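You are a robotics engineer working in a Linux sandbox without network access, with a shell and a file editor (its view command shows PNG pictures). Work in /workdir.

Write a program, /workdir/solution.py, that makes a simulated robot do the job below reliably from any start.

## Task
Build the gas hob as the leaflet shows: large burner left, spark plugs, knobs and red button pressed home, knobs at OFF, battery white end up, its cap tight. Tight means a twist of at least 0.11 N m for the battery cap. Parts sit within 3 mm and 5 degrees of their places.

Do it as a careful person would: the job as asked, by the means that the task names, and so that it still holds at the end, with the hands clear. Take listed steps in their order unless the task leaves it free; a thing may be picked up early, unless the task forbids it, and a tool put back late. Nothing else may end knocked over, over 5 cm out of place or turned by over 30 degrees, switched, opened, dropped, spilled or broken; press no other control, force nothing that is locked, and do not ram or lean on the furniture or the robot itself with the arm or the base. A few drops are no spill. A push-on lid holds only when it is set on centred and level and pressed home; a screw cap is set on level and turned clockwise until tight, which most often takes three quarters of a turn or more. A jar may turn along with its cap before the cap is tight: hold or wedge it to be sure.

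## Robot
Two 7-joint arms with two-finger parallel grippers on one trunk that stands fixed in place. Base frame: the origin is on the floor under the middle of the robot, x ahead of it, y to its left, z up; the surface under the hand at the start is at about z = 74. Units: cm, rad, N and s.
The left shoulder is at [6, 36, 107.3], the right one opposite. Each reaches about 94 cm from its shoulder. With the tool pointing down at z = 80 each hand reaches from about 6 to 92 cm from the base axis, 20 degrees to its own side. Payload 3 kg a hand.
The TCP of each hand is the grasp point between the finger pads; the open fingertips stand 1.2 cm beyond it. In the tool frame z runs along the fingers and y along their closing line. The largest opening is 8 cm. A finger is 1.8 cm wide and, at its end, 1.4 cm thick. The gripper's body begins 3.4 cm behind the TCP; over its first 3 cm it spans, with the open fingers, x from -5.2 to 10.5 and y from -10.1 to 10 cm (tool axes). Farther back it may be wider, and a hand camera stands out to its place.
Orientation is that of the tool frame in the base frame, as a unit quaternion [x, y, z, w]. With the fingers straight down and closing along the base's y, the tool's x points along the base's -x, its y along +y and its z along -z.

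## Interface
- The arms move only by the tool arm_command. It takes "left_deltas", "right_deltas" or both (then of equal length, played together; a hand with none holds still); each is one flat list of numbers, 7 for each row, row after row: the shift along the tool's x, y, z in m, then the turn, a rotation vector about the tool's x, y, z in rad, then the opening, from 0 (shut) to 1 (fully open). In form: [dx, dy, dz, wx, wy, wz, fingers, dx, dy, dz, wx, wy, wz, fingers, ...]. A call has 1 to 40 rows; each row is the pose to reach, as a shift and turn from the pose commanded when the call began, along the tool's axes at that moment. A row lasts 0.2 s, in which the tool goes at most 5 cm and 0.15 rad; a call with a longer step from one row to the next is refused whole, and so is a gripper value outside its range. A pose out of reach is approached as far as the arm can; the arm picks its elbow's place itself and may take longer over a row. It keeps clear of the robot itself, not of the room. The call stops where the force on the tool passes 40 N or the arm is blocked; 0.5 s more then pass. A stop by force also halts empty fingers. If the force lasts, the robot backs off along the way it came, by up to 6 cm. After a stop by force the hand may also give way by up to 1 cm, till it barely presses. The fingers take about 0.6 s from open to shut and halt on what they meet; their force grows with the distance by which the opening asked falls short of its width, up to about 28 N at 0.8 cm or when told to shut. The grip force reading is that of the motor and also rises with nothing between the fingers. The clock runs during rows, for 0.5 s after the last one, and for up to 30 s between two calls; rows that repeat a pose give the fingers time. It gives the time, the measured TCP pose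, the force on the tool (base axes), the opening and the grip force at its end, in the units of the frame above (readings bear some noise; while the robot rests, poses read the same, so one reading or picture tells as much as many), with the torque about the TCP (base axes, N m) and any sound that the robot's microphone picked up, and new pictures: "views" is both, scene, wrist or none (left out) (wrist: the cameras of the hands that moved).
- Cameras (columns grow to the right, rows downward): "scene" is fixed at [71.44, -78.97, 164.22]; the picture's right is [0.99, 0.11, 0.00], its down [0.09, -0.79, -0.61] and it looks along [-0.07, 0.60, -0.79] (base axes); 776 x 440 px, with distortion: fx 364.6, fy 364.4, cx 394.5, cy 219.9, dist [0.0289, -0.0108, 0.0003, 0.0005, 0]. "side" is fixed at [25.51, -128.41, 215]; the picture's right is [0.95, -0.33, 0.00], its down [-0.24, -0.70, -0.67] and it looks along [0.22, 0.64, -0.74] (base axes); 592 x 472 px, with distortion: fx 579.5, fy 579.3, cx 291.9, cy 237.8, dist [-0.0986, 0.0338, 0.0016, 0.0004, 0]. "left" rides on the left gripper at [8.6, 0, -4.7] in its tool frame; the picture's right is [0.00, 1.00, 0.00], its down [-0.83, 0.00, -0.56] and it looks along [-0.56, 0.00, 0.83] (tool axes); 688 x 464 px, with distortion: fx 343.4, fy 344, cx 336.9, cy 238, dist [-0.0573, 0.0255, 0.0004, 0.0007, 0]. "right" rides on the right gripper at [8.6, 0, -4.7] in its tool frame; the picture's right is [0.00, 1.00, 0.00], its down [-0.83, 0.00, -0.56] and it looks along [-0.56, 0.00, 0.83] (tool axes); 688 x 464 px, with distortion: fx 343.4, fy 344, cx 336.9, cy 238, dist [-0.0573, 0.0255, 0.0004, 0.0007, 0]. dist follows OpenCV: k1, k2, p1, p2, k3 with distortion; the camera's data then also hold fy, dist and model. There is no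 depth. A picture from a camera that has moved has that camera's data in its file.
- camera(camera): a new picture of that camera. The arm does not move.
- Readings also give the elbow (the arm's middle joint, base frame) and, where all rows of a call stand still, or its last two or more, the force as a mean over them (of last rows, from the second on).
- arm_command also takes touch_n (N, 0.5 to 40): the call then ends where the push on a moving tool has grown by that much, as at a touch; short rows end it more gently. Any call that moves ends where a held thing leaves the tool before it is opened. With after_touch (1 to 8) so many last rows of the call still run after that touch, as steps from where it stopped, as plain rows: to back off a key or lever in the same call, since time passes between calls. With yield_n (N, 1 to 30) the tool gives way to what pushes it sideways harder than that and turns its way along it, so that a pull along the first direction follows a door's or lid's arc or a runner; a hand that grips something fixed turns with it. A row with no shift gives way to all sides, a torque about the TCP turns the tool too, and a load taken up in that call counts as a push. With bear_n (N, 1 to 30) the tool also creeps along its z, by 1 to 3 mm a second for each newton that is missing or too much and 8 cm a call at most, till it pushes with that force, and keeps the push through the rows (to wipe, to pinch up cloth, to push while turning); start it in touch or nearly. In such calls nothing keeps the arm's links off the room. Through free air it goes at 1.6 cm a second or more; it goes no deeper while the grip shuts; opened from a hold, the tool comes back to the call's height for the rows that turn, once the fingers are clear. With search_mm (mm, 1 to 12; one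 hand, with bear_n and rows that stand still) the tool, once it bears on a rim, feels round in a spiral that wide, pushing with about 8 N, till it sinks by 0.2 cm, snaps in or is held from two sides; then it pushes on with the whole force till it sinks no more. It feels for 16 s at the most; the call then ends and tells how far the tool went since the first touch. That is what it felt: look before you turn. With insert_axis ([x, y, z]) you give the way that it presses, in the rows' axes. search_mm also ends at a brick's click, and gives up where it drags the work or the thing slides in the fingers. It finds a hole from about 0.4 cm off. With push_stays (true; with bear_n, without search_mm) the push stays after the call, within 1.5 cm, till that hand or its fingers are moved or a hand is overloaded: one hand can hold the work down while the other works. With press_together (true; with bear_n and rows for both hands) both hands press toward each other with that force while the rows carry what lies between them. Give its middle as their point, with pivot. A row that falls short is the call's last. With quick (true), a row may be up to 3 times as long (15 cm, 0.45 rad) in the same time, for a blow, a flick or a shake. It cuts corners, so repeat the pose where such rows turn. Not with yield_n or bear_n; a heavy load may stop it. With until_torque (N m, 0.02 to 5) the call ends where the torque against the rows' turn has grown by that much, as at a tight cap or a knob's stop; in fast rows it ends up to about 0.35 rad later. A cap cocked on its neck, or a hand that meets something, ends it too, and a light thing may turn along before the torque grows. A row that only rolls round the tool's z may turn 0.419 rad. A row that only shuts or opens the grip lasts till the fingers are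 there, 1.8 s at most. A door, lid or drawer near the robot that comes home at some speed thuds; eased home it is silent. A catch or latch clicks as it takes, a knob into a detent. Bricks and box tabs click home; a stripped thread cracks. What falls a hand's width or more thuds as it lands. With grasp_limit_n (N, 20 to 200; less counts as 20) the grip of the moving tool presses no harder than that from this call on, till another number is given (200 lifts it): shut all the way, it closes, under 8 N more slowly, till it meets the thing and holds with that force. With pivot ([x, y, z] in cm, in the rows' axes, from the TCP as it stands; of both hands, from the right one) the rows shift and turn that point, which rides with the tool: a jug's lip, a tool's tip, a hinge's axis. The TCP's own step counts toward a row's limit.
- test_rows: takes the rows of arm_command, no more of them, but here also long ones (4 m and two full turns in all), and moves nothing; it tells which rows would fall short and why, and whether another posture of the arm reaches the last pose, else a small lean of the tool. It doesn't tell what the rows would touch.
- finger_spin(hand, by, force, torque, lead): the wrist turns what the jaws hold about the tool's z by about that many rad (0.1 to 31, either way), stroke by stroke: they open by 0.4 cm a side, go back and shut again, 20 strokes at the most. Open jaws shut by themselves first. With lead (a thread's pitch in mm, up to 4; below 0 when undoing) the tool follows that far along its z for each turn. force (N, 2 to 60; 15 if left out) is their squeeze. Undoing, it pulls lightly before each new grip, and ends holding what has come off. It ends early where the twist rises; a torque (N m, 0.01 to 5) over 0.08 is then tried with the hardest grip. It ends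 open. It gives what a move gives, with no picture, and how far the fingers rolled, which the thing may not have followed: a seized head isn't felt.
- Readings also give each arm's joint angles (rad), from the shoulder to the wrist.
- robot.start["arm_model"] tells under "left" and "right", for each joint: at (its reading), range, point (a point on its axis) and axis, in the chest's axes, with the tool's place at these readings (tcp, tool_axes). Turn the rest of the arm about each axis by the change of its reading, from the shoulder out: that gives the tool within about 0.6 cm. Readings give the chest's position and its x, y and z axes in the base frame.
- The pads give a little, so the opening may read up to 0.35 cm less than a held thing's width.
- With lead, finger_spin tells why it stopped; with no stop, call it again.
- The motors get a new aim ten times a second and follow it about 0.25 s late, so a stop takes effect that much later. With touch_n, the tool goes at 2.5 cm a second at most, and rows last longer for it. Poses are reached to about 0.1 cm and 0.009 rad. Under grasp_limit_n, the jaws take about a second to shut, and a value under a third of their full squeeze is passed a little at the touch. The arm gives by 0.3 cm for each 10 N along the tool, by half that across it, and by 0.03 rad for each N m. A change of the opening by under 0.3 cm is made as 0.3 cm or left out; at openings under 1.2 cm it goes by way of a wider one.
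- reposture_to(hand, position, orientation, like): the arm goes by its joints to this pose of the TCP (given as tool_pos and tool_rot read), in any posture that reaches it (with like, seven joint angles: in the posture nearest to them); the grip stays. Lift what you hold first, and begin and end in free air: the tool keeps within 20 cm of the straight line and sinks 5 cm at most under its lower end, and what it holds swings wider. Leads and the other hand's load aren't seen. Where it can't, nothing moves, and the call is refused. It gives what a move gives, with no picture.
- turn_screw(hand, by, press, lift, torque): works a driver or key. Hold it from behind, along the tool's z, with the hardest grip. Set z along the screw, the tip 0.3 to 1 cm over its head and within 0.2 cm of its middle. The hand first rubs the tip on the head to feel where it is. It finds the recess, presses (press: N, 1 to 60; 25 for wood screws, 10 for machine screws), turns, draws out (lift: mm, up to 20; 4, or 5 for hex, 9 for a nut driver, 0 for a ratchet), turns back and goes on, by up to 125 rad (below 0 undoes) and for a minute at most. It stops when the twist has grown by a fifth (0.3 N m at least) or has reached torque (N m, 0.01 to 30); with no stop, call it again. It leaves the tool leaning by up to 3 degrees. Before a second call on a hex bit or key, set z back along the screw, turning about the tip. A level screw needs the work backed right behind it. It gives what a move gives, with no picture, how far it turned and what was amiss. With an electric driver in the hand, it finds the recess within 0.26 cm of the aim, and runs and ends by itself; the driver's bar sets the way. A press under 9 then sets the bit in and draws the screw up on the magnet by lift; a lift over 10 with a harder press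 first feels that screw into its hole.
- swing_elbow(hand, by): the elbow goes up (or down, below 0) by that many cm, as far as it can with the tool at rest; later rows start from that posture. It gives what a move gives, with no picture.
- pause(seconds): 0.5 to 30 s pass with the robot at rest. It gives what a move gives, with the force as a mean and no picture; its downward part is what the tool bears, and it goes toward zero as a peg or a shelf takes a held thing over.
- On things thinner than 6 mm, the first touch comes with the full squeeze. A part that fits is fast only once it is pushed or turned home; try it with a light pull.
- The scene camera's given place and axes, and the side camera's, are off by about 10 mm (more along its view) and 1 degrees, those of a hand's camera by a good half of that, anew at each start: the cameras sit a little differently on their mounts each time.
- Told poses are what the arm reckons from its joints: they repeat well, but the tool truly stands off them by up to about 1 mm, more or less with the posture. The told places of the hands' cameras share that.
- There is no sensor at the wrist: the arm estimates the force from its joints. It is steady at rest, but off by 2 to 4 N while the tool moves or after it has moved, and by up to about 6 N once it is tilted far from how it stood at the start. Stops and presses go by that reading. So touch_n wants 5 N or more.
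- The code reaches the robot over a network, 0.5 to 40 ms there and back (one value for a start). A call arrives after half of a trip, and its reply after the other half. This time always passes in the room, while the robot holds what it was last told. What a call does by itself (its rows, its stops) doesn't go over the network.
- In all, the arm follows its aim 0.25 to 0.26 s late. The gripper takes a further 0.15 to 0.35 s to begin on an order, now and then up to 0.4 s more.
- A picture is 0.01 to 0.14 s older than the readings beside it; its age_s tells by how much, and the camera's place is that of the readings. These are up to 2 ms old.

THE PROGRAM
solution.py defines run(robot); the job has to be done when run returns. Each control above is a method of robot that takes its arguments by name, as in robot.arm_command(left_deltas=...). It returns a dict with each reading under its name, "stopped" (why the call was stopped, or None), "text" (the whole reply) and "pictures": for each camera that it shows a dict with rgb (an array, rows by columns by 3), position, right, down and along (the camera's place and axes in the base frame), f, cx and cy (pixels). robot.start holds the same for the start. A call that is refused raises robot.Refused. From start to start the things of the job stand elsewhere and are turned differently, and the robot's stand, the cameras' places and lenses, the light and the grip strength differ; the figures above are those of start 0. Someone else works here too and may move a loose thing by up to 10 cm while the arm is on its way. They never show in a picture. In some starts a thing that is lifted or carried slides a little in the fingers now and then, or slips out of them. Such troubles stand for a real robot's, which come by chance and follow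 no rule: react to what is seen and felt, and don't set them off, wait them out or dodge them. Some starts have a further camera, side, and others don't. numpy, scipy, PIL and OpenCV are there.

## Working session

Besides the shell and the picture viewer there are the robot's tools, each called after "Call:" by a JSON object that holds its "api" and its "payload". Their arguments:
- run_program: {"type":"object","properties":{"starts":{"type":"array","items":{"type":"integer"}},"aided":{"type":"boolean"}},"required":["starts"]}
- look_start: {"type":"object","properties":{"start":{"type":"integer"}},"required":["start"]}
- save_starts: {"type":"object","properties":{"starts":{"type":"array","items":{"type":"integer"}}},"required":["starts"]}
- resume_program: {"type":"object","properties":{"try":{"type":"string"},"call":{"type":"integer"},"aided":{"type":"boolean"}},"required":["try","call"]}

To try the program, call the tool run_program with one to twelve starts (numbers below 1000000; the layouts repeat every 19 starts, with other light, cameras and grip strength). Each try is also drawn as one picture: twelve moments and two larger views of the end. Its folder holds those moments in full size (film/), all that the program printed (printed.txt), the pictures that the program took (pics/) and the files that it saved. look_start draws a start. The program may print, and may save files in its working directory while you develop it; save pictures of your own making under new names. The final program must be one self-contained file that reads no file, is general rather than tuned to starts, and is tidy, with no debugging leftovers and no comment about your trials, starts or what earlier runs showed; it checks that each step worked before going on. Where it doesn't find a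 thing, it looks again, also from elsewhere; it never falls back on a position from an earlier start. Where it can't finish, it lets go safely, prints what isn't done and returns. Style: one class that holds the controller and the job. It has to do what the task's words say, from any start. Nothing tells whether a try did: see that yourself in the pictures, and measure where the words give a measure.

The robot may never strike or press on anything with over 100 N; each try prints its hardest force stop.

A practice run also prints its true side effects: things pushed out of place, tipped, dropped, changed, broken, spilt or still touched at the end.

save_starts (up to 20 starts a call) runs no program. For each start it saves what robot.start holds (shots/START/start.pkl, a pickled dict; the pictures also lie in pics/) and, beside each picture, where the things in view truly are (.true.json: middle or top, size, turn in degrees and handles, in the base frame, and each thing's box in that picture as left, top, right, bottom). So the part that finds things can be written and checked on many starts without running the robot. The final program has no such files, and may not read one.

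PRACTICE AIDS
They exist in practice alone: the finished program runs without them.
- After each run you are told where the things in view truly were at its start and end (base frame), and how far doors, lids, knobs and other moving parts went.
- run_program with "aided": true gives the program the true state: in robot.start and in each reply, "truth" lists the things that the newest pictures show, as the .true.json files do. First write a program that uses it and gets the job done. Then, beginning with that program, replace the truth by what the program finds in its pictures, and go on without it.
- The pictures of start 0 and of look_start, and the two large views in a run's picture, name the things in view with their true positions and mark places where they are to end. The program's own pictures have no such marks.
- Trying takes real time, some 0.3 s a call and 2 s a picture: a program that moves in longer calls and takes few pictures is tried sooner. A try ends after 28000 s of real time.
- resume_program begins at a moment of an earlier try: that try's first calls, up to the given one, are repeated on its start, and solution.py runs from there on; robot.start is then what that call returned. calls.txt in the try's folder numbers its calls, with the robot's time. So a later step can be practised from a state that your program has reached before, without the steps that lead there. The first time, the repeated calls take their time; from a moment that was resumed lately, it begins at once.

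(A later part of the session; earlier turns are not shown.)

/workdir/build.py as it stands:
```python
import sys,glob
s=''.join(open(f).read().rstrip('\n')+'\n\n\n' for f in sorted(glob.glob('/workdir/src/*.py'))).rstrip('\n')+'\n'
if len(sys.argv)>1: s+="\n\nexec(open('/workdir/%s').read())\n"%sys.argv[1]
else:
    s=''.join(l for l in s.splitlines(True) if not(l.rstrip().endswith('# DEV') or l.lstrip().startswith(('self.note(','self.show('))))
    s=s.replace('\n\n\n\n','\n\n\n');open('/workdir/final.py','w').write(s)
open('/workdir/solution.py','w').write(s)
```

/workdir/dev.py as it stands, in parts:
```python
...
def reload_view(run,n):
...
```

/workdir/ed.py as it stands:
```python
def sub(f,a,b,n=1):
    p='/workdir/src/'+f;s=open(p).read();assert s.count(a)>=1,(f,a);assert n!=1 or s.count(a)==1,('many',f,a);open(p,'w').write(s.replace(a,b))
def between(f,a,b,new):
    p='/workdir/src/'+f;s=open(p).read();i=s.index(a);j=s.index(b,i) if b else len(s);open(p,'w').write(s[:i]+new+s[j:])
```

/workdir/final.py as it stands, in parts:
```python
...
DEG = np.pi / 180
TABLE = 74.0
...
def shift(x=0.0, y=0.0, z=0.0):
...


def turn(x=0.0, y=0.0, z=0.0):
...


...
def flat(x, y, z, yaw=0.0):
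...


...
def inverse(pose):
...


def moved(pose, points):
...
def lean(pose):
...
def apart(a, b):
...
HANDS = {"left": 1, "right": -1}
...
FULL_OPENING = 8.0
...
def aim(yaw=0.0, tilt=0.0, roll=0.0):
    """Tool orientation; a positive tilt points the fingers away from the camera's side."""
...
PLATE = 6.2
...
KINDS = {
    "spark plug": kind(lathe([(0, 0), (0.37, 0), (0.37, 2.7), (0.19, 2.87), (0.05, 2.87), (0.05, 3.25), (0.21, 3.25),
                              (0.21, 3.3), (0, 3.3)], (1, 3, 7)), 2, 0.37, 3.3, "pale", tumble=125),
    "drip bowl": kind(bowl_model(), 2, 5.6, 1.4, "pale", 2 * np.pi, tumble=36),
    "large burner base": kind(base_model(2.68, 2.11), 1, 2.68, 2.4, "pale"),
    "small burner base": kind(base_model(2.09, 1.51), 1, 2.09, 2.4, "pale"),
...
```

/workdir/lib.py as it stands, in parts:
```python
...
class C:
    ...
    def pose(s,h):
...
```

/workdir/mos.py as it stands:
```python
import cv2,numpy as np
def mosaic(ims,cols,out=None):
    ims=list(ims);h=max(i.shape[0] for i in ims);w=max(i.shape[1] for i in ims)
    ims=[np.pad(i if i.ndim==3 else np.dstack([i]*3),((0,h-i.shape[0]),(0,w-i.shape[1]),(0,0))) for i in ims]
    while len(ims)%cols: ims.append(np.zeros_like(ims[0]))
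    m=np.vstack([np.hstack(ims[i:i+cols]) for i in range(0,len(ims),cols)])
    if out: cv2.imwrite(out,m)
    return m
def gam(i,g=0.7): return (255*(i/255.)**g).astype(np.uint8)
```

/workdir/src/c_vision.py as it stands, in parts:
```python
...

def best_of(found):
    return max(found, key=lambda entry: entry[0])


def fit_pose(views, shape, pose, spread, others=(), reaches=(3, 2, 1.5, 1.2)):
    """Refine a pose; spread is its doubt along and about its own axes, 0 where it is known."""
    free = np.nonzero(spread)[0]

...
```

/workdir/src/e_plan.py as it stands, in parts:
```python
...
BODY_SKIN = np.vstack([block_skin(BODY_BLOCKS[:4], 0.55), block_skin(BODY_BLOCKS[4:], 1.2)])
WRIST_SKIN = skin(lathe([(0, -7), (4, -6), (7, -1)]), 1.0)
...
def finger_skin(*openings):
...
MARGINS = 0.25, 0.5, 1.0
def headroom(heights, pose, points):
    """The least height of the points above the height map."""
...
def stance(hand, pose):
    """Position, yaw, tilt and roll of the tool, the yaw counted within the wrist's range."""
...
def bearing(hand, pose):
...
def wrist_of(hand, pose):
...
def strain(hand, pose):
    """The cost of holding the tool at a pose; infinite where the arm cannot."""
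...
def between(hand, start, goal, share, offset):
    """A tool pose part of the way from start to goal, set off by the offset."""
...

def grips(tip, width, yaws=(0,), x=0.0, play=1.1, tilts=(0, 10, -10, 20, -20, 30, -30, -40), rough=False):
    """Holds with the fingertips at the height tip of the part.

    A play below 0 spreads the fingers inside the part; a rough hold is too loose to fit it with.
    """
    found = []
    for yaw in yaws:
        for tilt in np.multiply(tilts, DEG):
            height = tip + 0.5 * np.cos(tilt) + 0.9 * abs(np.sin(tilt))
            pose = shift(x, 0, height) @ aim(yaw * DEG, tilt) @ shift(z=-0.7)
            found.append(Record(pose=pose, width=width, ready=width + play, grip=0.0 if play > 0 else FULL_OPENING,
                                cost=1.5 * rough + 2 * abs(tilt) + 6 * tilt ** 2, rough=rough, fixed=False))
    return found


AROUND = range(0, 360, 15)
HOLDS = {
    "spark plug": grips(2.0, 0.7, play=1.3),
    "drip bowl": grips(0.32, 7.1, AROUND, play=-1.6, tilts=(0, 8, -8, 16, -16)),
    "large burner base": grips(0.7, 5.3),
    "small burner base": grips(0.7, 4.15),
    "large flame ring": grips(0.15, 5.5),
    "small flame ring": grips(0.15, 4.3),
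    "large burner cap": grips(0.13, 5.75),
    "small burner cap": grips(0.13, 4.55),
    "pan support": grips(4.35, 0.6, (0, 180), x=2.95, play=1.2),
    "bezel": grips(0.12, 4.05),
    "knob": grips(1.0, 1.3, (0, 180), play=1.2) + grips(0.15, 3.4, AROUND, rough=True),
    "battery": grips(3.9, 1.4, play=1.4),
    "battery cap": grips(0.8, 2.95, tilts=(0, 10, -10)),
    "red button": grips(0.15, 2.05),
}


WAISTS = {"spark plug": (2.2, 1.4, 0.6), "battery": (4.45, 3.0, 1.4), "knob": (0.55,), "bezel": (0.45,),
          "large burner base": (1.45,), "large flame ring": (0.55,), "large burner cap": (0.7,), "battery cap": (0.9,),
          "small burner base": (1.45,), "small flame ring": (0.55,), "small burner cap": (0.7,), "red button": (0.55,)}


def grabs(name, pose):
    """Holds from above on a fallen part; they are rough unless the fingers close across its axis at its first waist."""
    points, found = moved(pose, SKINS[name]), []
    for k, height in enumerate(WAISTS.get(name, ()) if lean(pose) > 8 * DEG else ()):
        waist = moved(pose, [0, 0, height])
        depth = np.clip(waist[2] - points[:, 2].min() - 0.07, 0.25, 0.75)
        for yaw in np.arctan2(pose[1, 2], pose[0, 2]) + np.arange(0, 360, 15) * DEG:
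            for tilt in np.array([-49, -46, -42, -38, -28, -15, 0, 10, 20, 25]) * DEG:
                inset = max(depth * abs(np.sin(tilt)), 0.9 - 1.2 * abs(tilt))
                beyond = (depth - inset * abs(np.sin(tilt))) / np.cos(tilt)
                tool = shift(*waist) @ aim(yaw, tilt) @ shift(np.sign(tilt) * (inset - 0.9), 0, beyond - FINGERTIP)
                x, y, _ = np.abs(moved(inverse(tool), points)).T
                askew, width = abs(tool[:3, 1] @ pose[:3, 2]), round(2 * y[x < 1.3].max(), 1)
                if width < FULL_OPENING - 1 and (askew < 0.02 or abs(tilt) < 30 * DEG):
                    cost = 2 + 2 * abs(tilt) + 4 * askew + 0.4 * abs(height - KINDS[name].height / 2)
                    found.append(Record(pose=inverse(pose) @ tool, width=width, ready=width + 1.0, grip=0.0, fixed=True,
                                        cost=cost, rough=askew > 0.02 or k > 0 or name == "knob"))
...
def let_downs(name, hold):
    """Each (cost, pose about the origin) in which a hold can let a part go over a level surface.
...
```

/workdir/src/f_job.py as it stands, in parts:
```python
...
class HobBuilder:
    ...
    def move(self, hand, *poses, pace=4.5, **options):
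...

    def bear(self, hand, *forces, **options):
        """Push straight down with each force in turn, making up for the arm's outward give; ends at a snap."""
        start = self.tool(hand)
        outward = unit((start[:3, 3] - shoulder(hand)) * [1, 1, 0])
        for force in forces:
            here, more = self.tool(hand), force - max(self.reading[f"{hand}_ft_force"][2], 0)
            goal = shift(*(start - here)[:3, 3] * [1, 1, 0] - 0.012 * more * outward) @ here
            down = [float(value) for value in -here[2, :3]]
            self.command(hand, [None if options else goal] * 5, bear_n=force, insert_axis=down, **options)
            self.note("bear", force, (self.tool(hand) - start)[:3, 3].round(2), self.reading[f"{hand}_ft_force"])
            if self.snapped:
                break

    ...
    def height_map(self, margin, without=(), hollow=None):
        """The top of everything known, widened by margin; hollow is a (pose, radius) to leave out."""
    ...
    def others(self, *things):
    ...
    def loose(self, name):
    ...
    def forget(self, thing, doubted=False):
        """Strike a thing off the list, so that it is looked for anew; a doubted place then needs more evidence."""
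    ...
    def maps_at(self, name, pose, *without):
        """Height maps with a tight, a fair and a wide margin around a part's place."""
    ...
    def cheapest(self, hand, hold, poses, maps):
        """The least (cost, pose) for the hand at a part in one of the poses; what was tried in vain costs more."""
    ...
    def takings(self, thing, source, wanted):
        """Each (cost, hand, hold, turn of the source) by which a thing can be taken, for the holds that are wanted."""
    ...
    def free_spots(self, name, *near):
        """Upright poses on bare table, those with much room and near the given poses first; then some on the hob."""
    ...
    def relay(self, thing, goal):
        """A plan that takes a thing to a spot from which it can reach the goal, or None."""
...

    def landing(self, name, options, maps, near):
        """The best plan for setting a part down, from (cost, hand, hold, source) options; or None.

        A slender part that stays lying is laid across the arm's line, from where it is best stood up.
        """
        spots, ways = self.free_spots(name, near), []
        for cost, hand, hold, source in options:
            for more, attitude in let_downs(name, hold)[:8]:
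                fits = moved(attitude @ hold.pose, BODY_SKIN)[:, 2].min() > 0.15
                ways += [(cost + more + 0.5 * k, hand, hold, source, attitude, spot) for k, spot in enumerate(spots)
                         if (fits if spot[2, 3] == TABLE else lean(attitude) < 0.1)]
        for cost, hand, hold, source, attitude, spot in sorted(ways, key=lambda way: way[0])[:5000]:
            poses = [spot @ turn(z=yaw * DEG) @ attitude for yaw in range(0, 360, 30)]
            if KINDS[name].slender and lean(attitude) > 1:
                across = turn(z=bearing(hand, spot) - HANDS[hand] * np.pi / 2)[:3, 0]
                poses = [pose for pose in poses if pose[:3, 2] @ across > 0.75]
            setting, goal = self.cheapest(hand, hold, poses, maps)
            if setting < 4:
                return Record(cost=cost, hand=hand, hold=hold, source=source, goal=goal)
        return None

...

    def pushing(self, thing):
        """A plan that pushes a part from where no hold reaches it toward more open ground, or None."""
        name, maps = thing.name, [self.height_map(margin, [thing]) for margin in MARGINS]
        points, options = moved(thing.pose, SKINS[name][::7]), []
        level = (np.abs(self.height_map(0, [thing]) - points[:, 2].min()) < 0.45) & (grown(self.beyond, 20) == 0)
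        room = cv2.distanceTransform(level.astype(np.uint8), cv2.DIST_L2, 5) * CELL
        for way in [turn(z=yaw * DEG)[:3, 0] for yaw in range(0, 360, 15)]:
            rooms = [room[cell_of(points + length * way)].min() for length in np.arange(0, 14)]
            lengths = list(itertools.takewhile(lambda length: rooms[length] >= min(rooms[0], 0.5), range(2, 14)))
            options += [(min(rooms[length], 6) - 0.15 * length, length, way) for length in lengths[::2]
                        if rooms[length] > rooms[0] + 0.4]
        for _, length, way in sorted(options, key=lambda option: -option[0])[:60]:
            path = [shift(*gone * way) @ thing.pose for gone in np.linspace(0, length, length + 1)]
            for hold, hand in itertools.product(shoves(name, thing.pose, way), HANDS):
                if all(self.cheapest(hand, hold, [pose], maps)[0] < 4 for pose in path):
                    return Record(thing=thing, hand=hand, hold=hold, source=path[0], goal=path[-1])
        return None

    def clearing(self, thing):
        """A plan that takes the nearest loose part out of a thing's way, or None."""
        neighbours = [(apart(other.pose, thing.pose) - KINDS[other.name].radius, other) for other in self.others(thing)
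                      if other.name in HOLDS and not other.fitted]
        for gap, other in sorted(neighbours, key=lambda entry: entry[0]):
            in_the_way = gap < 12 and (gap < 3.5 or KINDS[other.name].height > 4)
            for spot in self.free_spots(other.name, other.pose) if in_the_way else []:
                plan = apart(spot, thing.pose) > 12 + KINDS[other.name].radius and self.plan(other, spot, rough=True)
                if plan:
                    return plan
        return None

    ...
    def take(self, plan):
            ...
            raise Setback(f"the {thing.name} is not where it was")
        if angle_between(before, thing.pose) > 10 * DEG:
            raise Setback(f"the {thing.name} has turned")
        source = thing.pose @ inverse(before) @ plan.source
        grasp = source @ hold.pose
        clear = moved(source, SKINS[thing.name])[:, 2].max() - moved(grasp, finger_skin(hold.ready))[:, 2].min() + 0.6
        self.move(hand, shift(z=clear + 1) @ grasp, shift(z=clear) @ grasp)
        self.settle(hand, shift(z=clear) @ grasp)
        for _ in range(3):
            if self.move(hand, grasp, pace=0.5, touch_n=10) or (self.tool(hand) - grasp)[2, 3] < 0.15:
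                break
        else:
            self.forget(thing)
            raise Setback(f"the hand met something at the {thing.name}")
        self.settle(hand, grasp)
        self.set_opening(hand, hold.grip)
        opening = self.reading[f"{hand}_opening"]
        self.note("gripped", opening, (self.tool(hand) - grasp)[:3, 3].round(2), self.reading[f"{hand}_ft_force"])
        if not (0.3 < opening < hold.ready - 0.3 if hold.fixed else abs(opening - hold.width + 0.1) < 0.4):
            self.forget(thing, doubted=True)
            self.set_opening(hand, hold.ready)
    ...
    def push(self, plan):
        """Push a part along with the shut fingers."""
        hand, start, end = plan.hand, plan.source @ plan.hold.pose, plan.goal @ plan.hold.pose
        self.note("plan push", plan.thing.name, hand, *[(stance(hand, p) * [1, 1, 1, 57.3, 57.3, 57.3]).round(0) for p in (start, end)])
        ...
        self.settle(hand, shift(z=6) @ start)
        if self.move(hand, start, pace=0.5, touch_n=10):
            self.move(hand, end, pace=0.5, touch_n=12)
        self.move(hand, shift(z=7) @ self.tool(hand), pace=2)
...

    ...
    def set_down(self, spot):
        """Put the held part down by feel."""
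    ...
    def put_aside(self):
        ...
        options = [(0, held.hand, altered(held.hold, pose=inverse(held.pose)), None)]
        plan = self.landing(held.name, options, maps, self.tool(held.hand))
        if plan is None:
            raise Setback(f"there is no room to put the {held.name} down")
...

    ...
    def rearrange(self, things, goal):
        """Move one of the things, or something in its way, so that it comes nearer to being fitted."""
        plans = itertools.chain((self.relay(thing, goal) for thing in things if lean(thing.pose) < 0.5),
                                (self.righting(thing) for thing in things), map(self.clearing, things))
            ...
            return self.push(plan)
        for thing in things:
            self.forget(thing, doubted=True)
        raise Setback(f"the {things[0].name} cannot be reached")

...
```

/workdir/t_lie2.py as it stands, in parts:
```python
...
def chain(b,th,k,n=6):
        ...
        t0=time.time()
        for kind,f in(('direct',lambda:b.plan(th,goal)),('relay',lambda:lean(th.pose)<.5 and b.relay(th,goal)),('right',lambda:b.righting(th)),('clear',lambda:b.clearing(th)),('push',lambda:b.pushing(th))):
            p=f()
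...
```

```bash
cd /workdir && cat > d.py <<'E'
from t_lie2 import *
b,v=reload_view('033_start30',489);b.note=lambda *a:0
b.things=[t for t in b.things if t.fitted or t.name not in('knob','battery')]
H=b.hob
for d in(1.8,2.3,3,4,5,6):
  for name,k in(('knob',15),('red button',18),('battery cap',17)):
    th=Record(name=name,pose=H@flat(-12.6-d,6.7,-PLATE,90*DEG),fitted=False);b.things.append(th)
    print(name,d,chain(b,th,k),flush=True);b.things=b.others(th)
E
time python3 d.py
```

```text
knob 1.8 NONE
red button 1.8 NONE
battery cap 1.8 NONE
knob 2.3 NONE
red button 2.3 NONE
battery cap 2.3 NONE
knob 3 relay l [  57    6   76 -195  -30]>[  52   12   76 -150  -30] lean0 9s
      direct r [ 52  12  76 135 -10]>[ 63 -10  83   1 -10] lean0 0s
red button 3 direct r [ 57   6  76 166 -30]>[ 63  -1  84 -29 -30] lean0 0s
battery cap 3 push l [  58    2   76 -180  -30]>[  58    4   76 -180  -30] lean0 4s
      NONE
knob 4 relay l [56  6 76 16 20]>[ 52  12  76 -30  20] lean0 8s
      direct r [52 12 76 45 20]>[ 62 -10  84   1  20] lean0 0s
red button 4 direct r [56  6 76 16 20]>[62 -1 84 31 20] lean0 0s
battery cap 4 NONE
knob 5 relay l [  55    6   76 -195  -30]>[  54   14   76 -150  -30] lean0 11s
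      direct l [ 54  14  76 -45  10]>[  63  -10   83 -180   10] lean0 0s
red button 5 direct l [ 55   6  76 -14  20]>[ 62  -1  84 -29  20] lean0 0s
battery cap 5 direct l [ 55   6  76 -14  10]>[62 -1 83  1 10] lean0 0s
knob 6 relay r [ 54   6  76 211 -30]>[ 52  14  76 120 -30] lean0 9s
      direct l [52 14 76  0  0]>[ 62 -10  83   1   0] lean0 0s
red button 6 direct l [54  6 75  1  0]>[ 62  -1  83 -29   0] lean0 0s
battery cap 6 direct l [54  6 76  1  0]>[62 -1 83  1  0] lean0 0s
real	2m14.025s
user	2m56.603s
sys	0m2.404s
```

```bash
cd /workdir && cat > d.py <<'E'
from t_lie2 import *
b,v=reload_view('033_start30',489);b.note=lambda *a:0
b.things=[t for t in b.things if t.fitted or t.name not in('knob','battery')]
H=b.hob;print(moved(inverse(H),b.loose('block')[0].pose[:3,3]))
for name,tip,w in(('knob',.15,3.4),('red button',.15,2.05),('battery cap',.8,2.95)):
 for gap in(.05,.6,1.3):
  row=[]
  for y in(-15,-9,-4,0,4,7,10,15):
    p=H@flat(-12.6-KINDS[name].radius-gap,y,-PLATE,0);maps=b.maps_at(name,p);ok=[]
    for x in(0,-.6):
      for yaw in(0,8,-8,16,-16,24,-24,180,188,172,196,164,204,156):
        for hold in grips(tip,w,(yaw,),x=x,tilts=range(-52,31,4)):
            tool=p@hold.pose
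            if headroom(maps[0],tool,finger_skin(hold.ready,hold.width))>=.02 and headroom(maps[0],tool,BODY_SKIN)>=.15 and any(strain(h,tool)<99 and headroom(maps[0],shift(*wrist_of(h,tool)),WRIST_SKIN)>.15 for h in HANDS): ok.append((x,yaw,round(stance('left',tool)[4]/DEG)))
    row.append('%d:%d/%d%s'%(y,sum(o[0]==0 for o in ok),sum(o[0]!=0 for o in ok),sorted(set(o[2] for o in ok))[::3]))
  print(name,gap,*row,flush=True)
E
time python3 d.py
```

```text
[-22.56035177   2.03864887  -6.20696023]
knob 0.05 -15:26/50[-48, -36, -24, -12, 24] -9:7/25[-48, -36, 24] -4:9/22[-48, -28, -16, 20] 0:8/22[-36, -24, -12, 24] 4:9/20[-36, -24, -12, 24] 7:0/0[] 10:2/8[-48, 28] 15:13/52[-48, -36, -24, -12, 24]
knob 0.6 -15:50/75[-48, -36, -24, -12, 20] -9:24/41[-48, -36, 20] -4:21/36[-48, -36, -24, -12, 20] 0:20/32[-36, -24, -12, 24] 4:20/33[-36, -24, -12, 20] 7:0/6[-36] 10:8/19[-48, -36] 15:39/73[-48, -36, -24, -12, 20]
knob 1.3 -15:76/86[-48, -36, -24, -12, 20] -9:41/55[-48, -36, -24, 28] -4:39/52[-48, -36, -24, -12, 20] 0:33/48[-36, -24, -12, 20] 4:35/46[-36, -24, -12, 20] 7:8/22[-44, -28, 24] 10:22/32[-48, -36, 28] 15:75/84[-48, -36, -24, -12, 20]
red button 0.05 -15:0/16[-48, -36, -24, 16, 28] -9:0/6[-48, -36] -4:0/8[-36, -24, 16] 0:0/8[-36, -24, 20] 4:0/9[-36, -24, 16] 7:0/0[] 10:0/2[-48] 15:0/13[-48, -36, -24, 16, 28]
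red button 0.6 -15:13/51[-48, -36, -24, -12, 24] -9:6/27[-48, -36, 24] -4:8/21[-48, -32, -20, 16, 28] 0:8/20[-36, -24, -12, 24] 4:9/20[-36, -24, -12, 24] 7:0/0[] 10:2/7[-48, 28] 15:13/39[-48, -36, -24, -12, 24]
red button 1.3 -15:53/75[-48, -36, -24, -12, 20] -9:31/41[-48, -36, 20] -4:23/36[-48, -36, -24, -12, 20] 0:20/32[-36, -24, -12, 24] 4:20/33[-36, -24, -12, 20] 7:0/6[-36] 10:11/19[-48, -36] 15:53/73[-48, -36, -24, -12, 20]
battery cap 0.05 -15:14/42[-52, -40, -28, -16, 8, 20] -9:8/26[-52, -40, -28, 28] -4:10/27[-40, -28, -16, 8, 20] 0:11/25[-40, -28, -16, 16, 28] 4:11/23[-40, -28, -16, 16, 28] 7:2/7[-40] 10:5/12[-52, -40] 15:14/40[-52, -40, -28, -16, 16, 28]
battery cap 0.6 -15:40/83[-52, -40, -28, -16, 4, 16, 28] -9:24/43[-52, -40, -28, 24] -4:25/40[-52, -40, -28, -16, 4, 16, 28] 0:25/38[-40, -28, -16, 12, 24] 4:23/37[-40, -28, -16, 4, 16, 28] 7:6/14[-40, 28] 10:12/23[-52, -40, 28] 15:40/70[-52, -40, -28, -16, 4, 16, 28]
battery cap 1.3 -15:85/99[-52, -40, -28, -16, 4, 16, 28] -9:47/65[-52, -40, -28, 12, 24] -4:43/58[-52, -40, -28, -16, 4, 16, 28] 0:39/51[-40, -28, -16, 8, 20] 4:38/52[-40, -28, -16, 4, 16, 28] 7:15/28[-52, -36, 20] 10:26/39[-52, -40, 20] 15:76/100[-52, -40, -28, -16, 4, 16, 28]
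real	0m21.576s
user	0m27.254s
sys	0m0.420s
```

```bash
cd /workdir && python3 - <<'E'
from ed import *
between('e_plan.py','def grips(','WAISTS =','''AROUND = range(0, 360, 15)
LAST_RESORT = 12


def grips(tip, width, yaws=(0,), x=0.0, play=1.1, tilts=(0, 10, -10, 20, -20, 30, -30, -40), rough=False, back=0.0):
    """Holds with the fingertips at the height tip of the part.

    A play below 0 spreads the fingers inside the part; a rough hold is too loose to fit it with; back sets the
    fingers off the part's middle, to the side toward which the hand leans.
    """
    found = []
    for yaw, tilt in itertools.product(np.multiply(yaws, DEG), np.multiply(tilts, DEG)):
        height = tip + 0.5 * np.cos(tilt) + 0.9 * abs(np.sin(tilt))
        pose = flat(x, 0, height, yaw) @ shift(-np.sign(tilt) * back) @ aim(0, tilt) @ shift(z=-0.7)
        cost = LAST_RESORT * (back > 0) + 1.5 * rough + 2 * abs(tilt) + 6 * tilt ** 2
        found.append(Record(pose=pose, width=width, ready=width + play, grip=0.0 if play > 0 else FULL_OPENING,
                            cost=cost, rough=rough, fixed=False))
    return found


def round_grips(tip, width, **options):
    """Holds on a round part, with some that lean far over to take it from beside a wall."""
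    leaning = dict(options, tilts=(-48, -42, -36, -28, -20, -12, 12, 20, 26), rough=True, back=0.6)
    return grips(tip, width, **options) + grips(tip, width, **leaning)


HOLDS = {
    "spark plug": round_grips(2.0, 0.7, play=1.3),
    "drip bowl": grips(0.32, 7.1, AROUND, play=-1.6, tilts=(0, 8, -8, 16, -16)),
    "large burner base": round_grips(0.7, 5.3),
    "small burner base": round_grips(0.7, 4.15),
    "large flame ring": round_grips(0.15, 5.5),
    "small flame ring": round_grips(0.15, 4.3),
    "large burner cap": round_grips(0.13, 5.75),
    "small burner cap": round_grips(0.13, 4.55),
    "pan support": grips(4.35, 0.6, (0, 180), x=2.95, play=1.2),
    "bezel": round_grips(0.12, 4.05),
    "knob": grips(1.0, 1.3, (0, 180), play=1.2) + round_grips(0.15, 3.4, yaws=AROUND, rough=True),
    "battery": round_grips(3.9, 1.4, play=1.4),
    "battery cap": round_grips(0.8, 2.95, tilts=(0, 10, -10)) + grips(0.8, 2.95, tilts=(20, -20, -30), rough=True),
    "red button": round_grips(0.15, 2.05),
}
''')
between('f_job.py','    def landing(self','    def pushing(self','''    def landings(self, name, options, maps, near):
        """Plans for setting a part down, the best first, from (cost, hand, hold, source) options.

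        A slender part that stays lying is laid across the arm's line, from where it is best stood up.
        """
        spots, ways = self.free_spots(name, near), []
        for cost, hand, hold, source in options:
            for more, attitude in let_downs(name, hold)[:8]:
                fits = moved(attitude @ hold.pose, BODY_SKIN)[:, 2].min() > 0.15
                ways += [(cost + more + 0.5 * k, hand, hold, source, attitude, spot) for k, spot in enumerate(spots)
                         if (fits if spot[2, 3] == TABLE else lean(attitude) < 0.1)]
        for cost, hand, hold, source, attitude, spot in sorted(ways, key=lambda way: way[0])[:5000]:
            poses = [spot @ turn(z=yaw * DEG) @ attitude for yaw in range(0, 360, 30)]
            if KINDS[name].slender and lean(attitude) > 1:
                across = turn(z=bearing(hand, spot) - HANDS[hand] * np.pi / 2)[:3, 0]
                poses = [pose for pose in poses if pose[:3, 2] @ across > 0.75]
            setting, goal = self.cheapest(hand, hold, poses, maps)
            if setting < 4:
                yield Record(cost=cost, hand=hand, hold=hold, source=source, goal=goal)

    def righting(self, thing, goal=None):
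        """A plan that sets a fallen or cornered part down as nearly upright as can be, in the open; or None.

        A slender one goes by preference to a place from which it can be taken to the goal.
        """
        maps, plans = [self.height_map(margin, [thing]) for margin in MARGINS], []
        for dearest in (LAST_RESORT, np.inf):
            options = self.takings(thing, thing.pose, lambda hold: hold.cost < dearest)
            for plan in itertools.islice(self.landings(thing.name, options, maps, thing.pose), 150):
                plan.thing = thing
                if goal is None or not KINDS[thing.name].slender:
                    return plan
                if not any(apart(plan.goal, other.goal) < 2 and plan.hand == other.hand for other in plans):
                    plans.append(plan)
                    if self.plan(thing, goal, plan.goal):
                        return plan
            if plans:
                return plans[0]
        return None

''')
sub('f_job.py','''            in_the_way = gap < 12 and (gap < 3.5 or KINDS[other.name].height > 4)
            for spot in self.free_spots(other.name, other.pose) if in_the_way else []:
                plan = apart(spot, thing.pose) > 12 + KINDS[other.name].radius and self.plan(other, spot, rough=True)
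                if plan:
                    return plan
''','''            if gap < 12 and (gap < 6 or KINDS[other.name].height > 4):
                spots = [spot for spot in self.free_spots(other.name, other.pose)
                         if apart(spot, thing.pose) > 12 + KINDS[other.name].radius]
                plan = first(self.plan(other, spot, rough=True) for spot in spots) or self.righting(other)
                if plan:
                    return plan
''')
sub('c_vision.py','''def best_of(found):
    return max(found, key=lambda entry: entry[0])
''','''def best_of(found):
    return max(found, key=lambda entry: entry[0])


def first(results):
    return next(filter(None, results), None)
''')
sub('f_job.py','''        plan = self.landing(held.name, options, maps, self.tool(held.hand))
''','''        plan = first(self.landings(held.name, options, maps, self.tool(held.hand)))
''')
between('f_job.py','        plans = itertools.chain((self.relay','        for thing in things:\n            self.forget(thing, doubted','''        plan = (first(self.relay(thing, goal) for thing in things if lean(thing.pose) < 0.5)
                or first(self.righting(thing, goal) for thing in things) or first(map(self.clearing, things)))
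        if plan:
            self.take(plan)
            return self.set_down(plan.goal)
        plan = first(map(self.pushing, things))
        if plan:
            return self.push(plan)
''')
sub('f_job.py','''        for _ in range(3):
            if self.move(hand, grasp, pace=0.5, touch_n=10) or (self.tool(hand) - grasp)[2, 3] < 0.15:
                break
        else:
            self.forget(thing)''','''        if not self.descend(hand, grasp):
            self.forget(thing)''')
sub('f_job.py','''        if self.move(hand, start, pace=0.5, touch_n=10):
''','''        if self.descend(hand, start):
''')
sub('f_job.py','''    def bear(self, hand,''','''    def descend(self, hand, pose):
        """Go gently down to a pose; False if the hand keeps meeting something."""
        return any(self.move(hand, pose, pace=0.5, touch_n=10) or (self.tool(hand) - pose)[2, 3] < 0.15
                   for _ in range(3))

    def bear(self, hand,''')
E
sed -i "s/lambda:b.righting(th))/lambda:b.righting(th,goal))/" t_lie2.py
cat > d.py <<'E'
from t_lie2 import *
b,v=reload_view('033_start30',489);b.note=lambda *a:0
th=Record(name='knob',pose=flat(57.2,6.1,74,92*DEG),fitted=False);b.things=[t for t in b.things if t.fitted or t.name!='knob']+[th]
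print(chain(b,th,15));
b.things=[t for t in b.things if t.fitted or t.name not in('knob','battery')]
H=b.hob
for y in(6.7,0):
 for gap in(.1,1.3):
  for name,k in(('knob',15),('red button',18),('battery cap',17),('battery',16)):
    th=Record(name=name,pose=H@flat(-12.6-gap-KINDS[name].radius,y,-PLATE,90*DEG),fitted=False);b.things.append(th)
    print(name,y,gap,chain(b,th,k),flush=True);b.things=b.others(th)
E
(time python3 d.py) > o1.txt 2>&1 & python3 t_lie2.py | cut -c1-100 > o2.txt 2>&1; wait; cat o1.txt; cat o2.txt
```

```text
right l [ 56   6  76 -13  26]>[ 51  13  76 -30  26] lean0 54s
      relay l [  52   12   76 -135  -30]>[  54  -10   76 -210  -30] lean0 3s
      direct r [ 54 -10  76   0  10]>[ 62 -10  83   1  10] lean0 0s
knob 6.7 0.1 NONE
red button 6.7 0.1 NONE
battery cap 6.7 0.1 right r [ 57   6  76 181 -36]>[ 53  13  76 150 -36] lean0 3s
      direct l [ 54  12  76 -15  10]>[62 -1 83  1 10] lean0 0s
battery 6.7 0.1 right l [58  6 79  1 12]>[ 53  12  79 -30  12] lean0 6s
      direct l [ 54  12  79 -30   0]>[62 -1 82  1  0] lean0 0s
knob 6.7 1.3 relay l [  57    6   76 -195  -30]>[  52   12   76 -150  -30] lean0 10s
      direct r [ 52  12  76 135 -10]>[ 63 -10  83   1 -10] lean0 0s
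red button 6.7 1.3 right l [57  6 76  1 26]>[ 53  13  76 -30  26] lean0 4s
      direct l [54 12 75  0 10]>[ 62  -1  84 -29  10] lean0 0s
battery cap 6.7 1.3 right l [56  6 76  1 26]>[ 53  13  76 -30  26] lean0 3s
      direct l [ 54  12  76 -15  10]>[62 -1 83  1 10] lean0 0s
battery 6.7 1.3 direct l [58  6 79  1 10]>[62 -1 83  1 10] lean0 0s
knob 0 0.1 relay r [ 58  -1  76 181 -20]>[ 60 -30  76  90 -20] lean0 10s
      direct r [ 60 -30  76   0   0]>[ 62 -10  83   1   0] lean0 0s
red button 0 0.1 right r [58 -1 76  1 20]>[55  4 76  0 20] lean0 4s
      direct r [56  4 76 15 20]>[62 -1 84 31 20] lean0 0s
battery cap 0 0.1 relay r [58 -1 76  1 20]>[ 54 -10  76  15  20] lean0 1s
      direct r [ 54 -10  76  15  10]>[62 -1 83  1 10] lean0 0s
battery 0 0.1 right r [59 -1 79  1 12]>[ 53 -10  79  30  12] lean0 5s
      direct r [ 54 -10  79  30   0]>[62 -1 82  1  0] lean0 0s
knob 0 1.3 relay r [ 57  -1  76 181 -20]>[ 60 -30  76  90 -20] lean0 8s
      direct r [ 60 -30  76   0   0]>[ 62 -10  83   1   0] lean0 0s
red button 0 1.3 direct r [58 -1 76  1 20]>[62 -1 84 31 20] lean0 0s
battery cap 0 1.3 direct r [57 -1 76  1 10]>[62 -1 83  1 10] lean0 0s
battery 0 1.3 direct r [58 -1 79  1 10]>[62 -1 83  1 10] lean0 0s

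real	2m58.731s
user	3m6.278s
sys	0m2.357s
[('block', array([50.,  1.])), ('red button', array([56., 44.])), ('battery cap', array([ 46., -46.]
right l [ 56   6  76 -13  26]>[ 51  13  76 -30  26] lean0 52s
      relay l [  52   12   76 -135  -30]>[  54  -10   76 -210  -30] lean0 3s
      direct r [ 54 -10  76   0  10]>[ 62 -10  83   1  10] lean0 0s
(54, -12) 0 right r [ 53 -12  75   0   0]>[ 56 -37  75  60   0] lean90 6s
      direct r [ 57 -34  76  60 -42]>[62 -1 82 16 48] lean0 1s
(54, -12) 90 right r [ 54 -12  75   0  10]>[ 56 -37  75   0   0] lean90 7s
      direct r [ 56 -36  76  90 -42]>[62 -1 82 21 48] lean0 1s
(54, -12) 180 direct l [  52  -12   76 -180  -42]>[61 -1 82  1 48] lean0 1s
(54, -12) 270 right l [ 54 -12  75   0  10]>[ 54 -24  75 -90   0] lean90 4s
      direct l [  52  -24   76 -180  -42]>[61 -1 82 11 48] lean0 1s
(56, 8) 0 right l [55  8 76  0 20]>[ 54  35  76 -60  20] lean90 6s
      direct l [ 55  32  76 -60 -42]>[61 -1 82  1 48] lean0 1s
(56, 8) 90 right r [56  8 76  0 25]>[56 27 75 90 10] lean90 4s
      direct r [ 54  26  76 180 -42]>[62 -1 82 16 48] lean0 1s
(56, 8) 180 direct r [ 54   8  76 180 -42]>[62 -1 82 16 48] lean0 1s
(56, 8) 270 right l [56  8 76  0 25]>[59 34 75  0  0] lean90 7s
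      direct l [ 58  32  76 -90 -42]>[61 -1 82 11 48] lean0 1s
(50, -40) 0 direct r [ 52 -40  76   0 -42]>[62 -1 82 16 48] lean0 1s
(50, -40) 90 direct r [ 50 -38  76  90 -42]>[62 -1 82 16 48] lean0 1s
(50, -40) 180 right r [ 50 -40  75   0   0]>[ 62 -41  75 -60   0] lean90 6s
      direct r [ 61 -40  76 120 -42]>[62 -1 82 16 48] lean0 0s
(50, -40) 270 direct r [ 50 -42  76 -90 -42]>[62 -1 82 16 48] lean0 0s
(70, 35) 0 right l [70 35 75  0  0]>[ 58  32  75 -60   0] lean90 5s
      direct l [ 59  30  76 -60 -38]>[61 -1 82  1 52] lean0 1s
(70, 35) 90 direct l [ 70  37  76  90 -42]>[61 -1 82  1 48] lean0 1s
(70, 35) 180 direct l [  68   35   76 -180  -42]>[61 -1 82  1 48] lean0 1s
(70, 35) 270 direct l [ 70  33  76 -90 -38]>[61 -1 82  1 52] lean0 1s
```

```bash
cd /workdir && python3 build.py && python3 lint.py && python3 build.py devhook.py && echo '{"drops":[12,14,15,16,17,18],"attempts":4,"shift":{"3":[4,-6,8],"9":[-1.5,1,-3]}}' > cfg.json
```

```text
unused globals {'_', 'run'}
Setback dups set() undefined set() unused set()
HobBuilder dups set() undefined set() unused {'build', '__init__'}
long []
```

Call:
{"api": "run_program", "payload": {"starts": [36,37], "aided": true}}

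```text
start 36: the program ran to its end; ended at 2831 s after 739 calls; force stops 0; side effects: none; picture: runs/034_start36/film.png
truly, at the start (base frame, cm): gas hob middle [65.7, -5.0, 78.2], turned -90.0 degrees; drip bowl middle [50.5, 21.8, 74.7], turned -105.0 degrees; large burner base middle [61.3, -57.8, 75.2], turned -146.0 degrees; large flame ring middle [69.8, 47.8, 74.5], turned 31.0 degrees; large burner cap middle [50.1, -57.5, 74.6], turned -128.0 degrees; pan support middle [67.7, 24.7, 76.7], turned -85.0 degrees; knob bezel middle [45.7, 35.2, 74.4], turned -81.0 degrees; drip bowl middle [48.2, -34.9, 74.7], turned -138.0 degrees; small burner base middle [54.6, 35.6, 75.2], turned 50.0 degrees; small flame ring middle [88.6, -45.2, 74.5], turned -171.0 degrees; small burner cap middle [49.5, 45.6, 74.6], turned -150.0 degrees; pan support middle [71.5, -34.2, 76.7], turned -55.0 degrees; knob bezel middle [48.9, -15.7, 74.4], turned 90.0 degrees; igniter battery middle [40.2, -3.0, 76.5], turned -117.0 degrees; spark plug middle [48.6, 6.0, 76.1], turned -79.0 degrees; hob knob middle [45.0, -7.0, 75.2], turned 5.0 degrees
truly, at the end (base frame, cm): gas hob middle [65.7, -5.0, 78.2], turned -90.0 degrees; drip bowl middle [67.3, 3.8, 80.9], turned -90.0 degrees; large burner base middle [67.3, 3.8, 81.6], turned -100.0 degrees; large flame ring middle [67.3, 3.8, 82.9], turned 5.0 degrees; large burner cap middle [67.3, 3.9, 83.5], turned -68.0 degrees; pan support middle [67.2, 3.8, 82.9], turned -90.0 degrees; knob bezel middle [57.0, 3.9, 80.6], turned -98.0 degrees; drip bowl middle [67.2, -13.7, 80.9], turned -90.0 degrees; small burner base middle [67.2, -13.8, 81.6], turned 5.0 degrees; small flame ring middle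 [67.2, -13.8, 82.9], turned -156.0 degrees; small burner cap middle [67.3, -13.8, 83.5], turned 106.0 degrees; pan support middle [67.2, -13.7, 82.9], turned -90.0 degrees; knob bezel middle [56.8, -13.8, 80.6], turned 75.0 degrees; igniter battery middle [48.8, 4.8, 78.0], turned -123.0 degrees; spark plug middle [71.0, 3.8, 81.9], turned -75.0 degrees; hob knob middle [56.9, 3.9, 82.3], turned -90.0 degrees
Setback: the hob has been shifted
Setback: the large flame ring slipped out of the fingers
Setback: the hob has been shifted
Setback: the small burner cap slipped out of the fingers
Setback: test drop
Setback: test drop
Setback: test drop
Setback: test drop
Setback: the battery was not found
Setback: the battery was not found
Setback: the battery was not found
GAVE UP at 16
Setback: test drop
Setback: test drop

start 37: the program ran to its end; ended at 5559 s after 1172 calls; force stops 1, the hardest at 40 N; side effects: none; picture: runs/034_start37/film.png
truly, at the start (base frame, cm): gas hob middle [61.2, -10.9, 78.2], turned -94.0 degrees; drip bowl middle [48.9, 21.9, 74.7], turned -99.0 degrees; large burner base middle [76.5, -55.0, 75.2], turned 67.0 degrees; large flame ring middle [59.0, 39.6, 74.5], turned 109.0 degrees; large burner cap middle [55.4, -51.3, 74.6], turned 108.0 degrees; pan support middle [75.3, 21.0, 76.7], turned -86.0 degrees; knob bezel middle [37.5, 18.6, 74.4], turned -80.0 degrees; drip bowl middle [43.8, -36.9, 74.7], turned -2.0 degrees; small burner base middle [61.9, 15.9, 75.2], turned -151.0 degrees; small flame ring middle [43.2, -62.6, 74.5], turned -87.0 degrees; small burner cap middle [48.8, 35.1, 74.6], turned 56.0 degrees; pan support middle [68.5, -40.4, 76.7], turned -91.0 degrees; knob bezel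 middle [40.5, -4.7, 74.4], turned 2.0 degrees; igniter battery middle [40.9, -16.0, 76.9], turned -100.0 degrees; spark plug middle [41.5, -12.5, 76.1], turned -100.0 degrees; hob knob middle [39.5, 6.2, 75.2], turned -27.0 degrees
truly, at the end (base frame, cm): gas hob middle [61.2, -10.9, 78.2], turned -94.0 degrees; drip bowl middle [63.5, -2.2, 80.9], turned -95.0 degrees; large burner base middle [63.4, -2.2, 81.6], turned 155.0 degrees; large flame ring middle [63.3, -2.2, 82.9], turned 74.0 degrees; large burner cap middle [63.2, -2.2, 83.5], turned 139.0 degrees; pan support middle [63.5, -2.2, 82.9], turned -94.0 degrees; knob bezel middle [53.1, -1.5, 80.6], turned -85.0 degrees; drip bowl middle [52.0, -37.6, 74.7], turned 60.0 degrees; small burner base middle [62.2, -19.8, 81.4], turned -94.0 degrees; small flame ring middle [62.2, -19.8, 82.6], turned -47.0 degrees; small burner cap middle [62.3, -19.8, 83.3], turned -23.0 degrees; pan support middle [62.1, -19.8, 82.9], turned -5.0 degrees; knob bezel middle [51.8, -19.0, 80.6], turned -60.0 degrees; igniter battery middle [40.9, -16.0, 76.9], turned -100.0 degrees; spark plug middle [67.1, -2.5, 81.9], turned -110.0 degrees; hob knob middle [53.1, -1.5, 82.3], turned -95.0 degrees
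Setback: the hob has been shifted
Setback: the drip bowl does not go onto its seat
Setback: the drip bowl does not go onto its seat
Setback: the drip bowl does not go onto its seat
GAVE UP at 3
Setback: the large burner base does not go onto its seat
Setback: the large burner cap does not go onto its seat
Setback: the hob has been shifted
Setback: the pan support does not go onto its seat
Setback: the pan support does not go onto its seat
Setback: the pan support does not go onto its seat
Setback: test drop
Setback: the bezel does not go onto its seat
Setback: the bezel does not go onto its seat
Setback: the bezel does not go onto its seat
Setback: test drop
Setback: test drop
Setback: the knob was not found
Setback: the knob was not found
Setback: the knob was not found
GAVE UP at 15
Setback: the battery was not found
Setback: the battery was not found
Setback: the battery was not found
Setback: the battery was not found
GAVE UP at 16
Setback: test drop
Setback: test drop
```

```bash
cd /workdir; python3 lg2.py 034_start37 | cut -c1-200 | grep -E "=====|DROPPED|SETBACK|TRUTH|snap|plan|CRASH|follow|SHIFT|missing| hob |lowered|searched" | head -120
```

```text
#22 ===== 0 spark plug wall 113
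#22 plan spark plug right 0.29 41 -13 78 35 0 0 67 -3 84 26 0 0
 #36 {bear_n: 20 } heard: snap
#40 ===== 1 spark plug wall 150
#40 plan spark plug right 0.25 40 -20 78 20 0 0 66 -20 84 11 0 0
 #55 {bear_n: 26 } heard: snap
#59 ===== 2 drip bowl wall 176
#59 plan drip bowl left 0.31 49 22 76 -24 0 0 63 -2 82 -19 0 0
#71 ===== 3 drip bowl wall 204
#71 plan drip bowl right 0.62 44 -37 76 58 0 0 67 -26 82 -26 0 0
#80 SETBACK the hob has been shifted
#92 TRUTH 63.5 -2.3 80.9 -94.0 0 48.3 -39.9 74.7 -90.0 0
#92 plan drip bowl right 0.29 48 -40 76 0 0 0 62 -20 82 -4 0 0
#117 SETBACK the drip bowl does not go onto its seat
#126 plan drip bowl right 2.62 52 -38 76 -75 -8 0 62 -20 82 161 -8 0
#154 SETBACK the drip bowl does not go onto its seat
#164 plan drip bowl right 2.87 52 -38 76 105 0 -0 62 -20 82 -34 0 0
#188 SETBACK the drip bowl does not go onto its seat
#188 ===== 4 large burner base wall 888
#198 plan large burner base right 2.0 76 -55 76 -15 0 0 63 -2 82 11 0 0
#220 SETBACK the large burner base does not go onto its seat
#228 plan large burner base left 1.81 50 18 76 -30 1 -0 63 -2 82 -34 0 0
#240 ===== 5 small burner base wall 1005
#240 plan small burner base left 1.62 62 16 76 -90 10 0 62 -20 82 -34 10 0
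#250 ===== 6 large flame ring wall 1027
#250 plan large flame ring left 0.32 59 40 75 0 0 0 63 -2 84 -34 0 0
#261 ===== 7 small flame ring wall 1055
#261 plan small flame ring right 0.27 43 -63 75 -30 0 0 62 -20 84 11 0 0
#280 ===== 8 large burner cap wall 1100
#280 plan large burner cap right 0.31 55 -51 75 -15 0 0 63 -2 84 26 0 0
#305 SETBACK the large burner cap does not go onto its seat
#319 TRUTH 56.3 20.3 74.6 154.0 0
#319 plan large burner cap left 0.32 56 20 75 -19 0 0 63 -2 84 -34 0 0
#333 ===== 9 small burner cap wall 1473
#333 plan small burner cap left 0.74 49 35 75 0 0 0 60 -19 84 -52 0 0
#343 SETBACK the hob has been shifted
#351 plan small burner cap right 0.7 56 20 75 60 0 0 62 -20 84 11 0 0
#366 ===== 10 pan support wall 1575
#366 plan pan support left 0.45 72 21 80 4 0 0 60 -2 86 -4 0 0
#379 ===== 11 pan support wall 1617
#379 plan pan support right 0.33 66 -40 80 -1 0 0 59 -20 86 -4 0 0
#402 SETBACK the pan support does not go onto its seat
#411 plan pan support right 0.42 73 -57 80 -30 0 -0 65 -20 86 -4 0 0
#433 SETBACK the pan support does not go onto its seat
#443 plan pan support right 0.71 73 -57 80 -30 -0 -0 62 -17 86 86 0 0
#465 SETBACK the pan support does not go onto its seat
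#475 plan pan support right 0.75 68 -55 80 -30 0 0 62 -23 86 86 0 0
#501 ===== 12 bezel wall 2339
#501 plan bezel left 0.84 40 -5 75 -45 10 0 53 -1 82 -19 10 0
#509 DROPPED bezel 45.4 -3.6 81.1
#516 TRUTH 37.5 18.6 74.4 -80.0 0 42.5 -4.4 74.4 6.0 0
#516 plan bezel right 0.86 42 -4 75 25 10 0 53 -2 82 11 10 0
#537 SETBACK the bezel does not go onto its seat
#547 TRUTH 37.5 18.6 74.4 -80.0 0 44.5 -1.9 74.4 -24.0 0
#547 plan bezel left 1.8 37 19 75 -30 0 0 53 -1 82 -34 0 0
#561 ===== 13 bezel wall 2638
#561 plan bezel right 0.93 44 -2 75 -1 10 0 52 -19 82 11 10 0
#582 SETBACK the bezel does not go onto its seat
#594 TRUTH 53.1 -1.5 80.6 -85.0 0 44.5 -4.4 74.4 -29.0 0
#594 plan bezel right 2.37 44 -5 75 5 10 0 52 -19 82 11 10 0
#616 SETBACK the bezel does not go onto its seat
#628 TRUTH 53.1 -1.5 80.6 -85.0 0 44.5 -3.9 74.4 -32.0 0
#628 plan bezel left 2.49 44 -4 75 -8 10 0 52 -19 82 -34 10 0
#644 ===== 14 knob wall 2982
#644 plan knob right 0.42 39 6 76 64 0 0 53 -1 83 -4 0 0
#655 DROPPED knob 46.1 2.3 81.7
#662 TRUTH 53.1 -1.5 80.6 -85.0 0 51.8 -19.0 80.6 -60.0 0 41.1 1.5 75.2 -62.0 0
#662 plan knob right 0.43 41 2 76 27 0 0 53 -1 83 -4 0 0
 #674 {bear_n: 20 } heard: snap
#678 ===== 15 knob wall 3104
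#678 plan knob left 2.04 34 -27 76 -173 -10 0 52 -19 83 -4 -10 0
#685 DROPPED knob 47 -18.8 84.5
#731 SETBACK the knob was not found
#786 SETBACK the knob was not found
#842 SETBACK the knob was not found
#842 ===== 16 battery wall 6258
#883 SETBACK the battery was not found
#923 SETBACK the battery was not found
#963 SETBACK the battery was not found
#1002 SETBACK the battery was not found
#1002 ===== 17 battery cap wall 8062
#1005 plan battery cap right 1.3 37 -48 76 -15 -10 0 53 -10 83 41 -10 0
#1012 DROPPED battery cap 46.7 -14.4 82.6
#1019 TRUTH 
#1019 plan battery cap left 15.03 42 -23 76 -33 25 0 41 -30 77 -180 -60 -0
#1038 TRUTH 
#1038 plan battery cap right 15.2 44 -29 76 79 25 -0 41 -35 77 -60 -65 -0
#1052 TRUTH 
#1052 plan battery cap left 8.1 40 -34 76 -241 -46 -0 52 -10 82 -4 44 -0
#1123 ===== 18 red button wall 8548
#1123 plan red button left 0.36 41 37 75 0 0 0 52 -10 83 -49 0 0
#1130 DROPPED red button 41.8 8.3 81.2
#1135 TRUTH 
#1135 plan red button right 6.53 47 19 76 64 10 -0 52 28 76 -60 -50 0
#1154 TRUTH 
#1154 plan red button left 0.29 53 28 75 -12 0 0 52 -10 83 -49 0 0
 #1167 {bear_n: 12 } heard: snap
```

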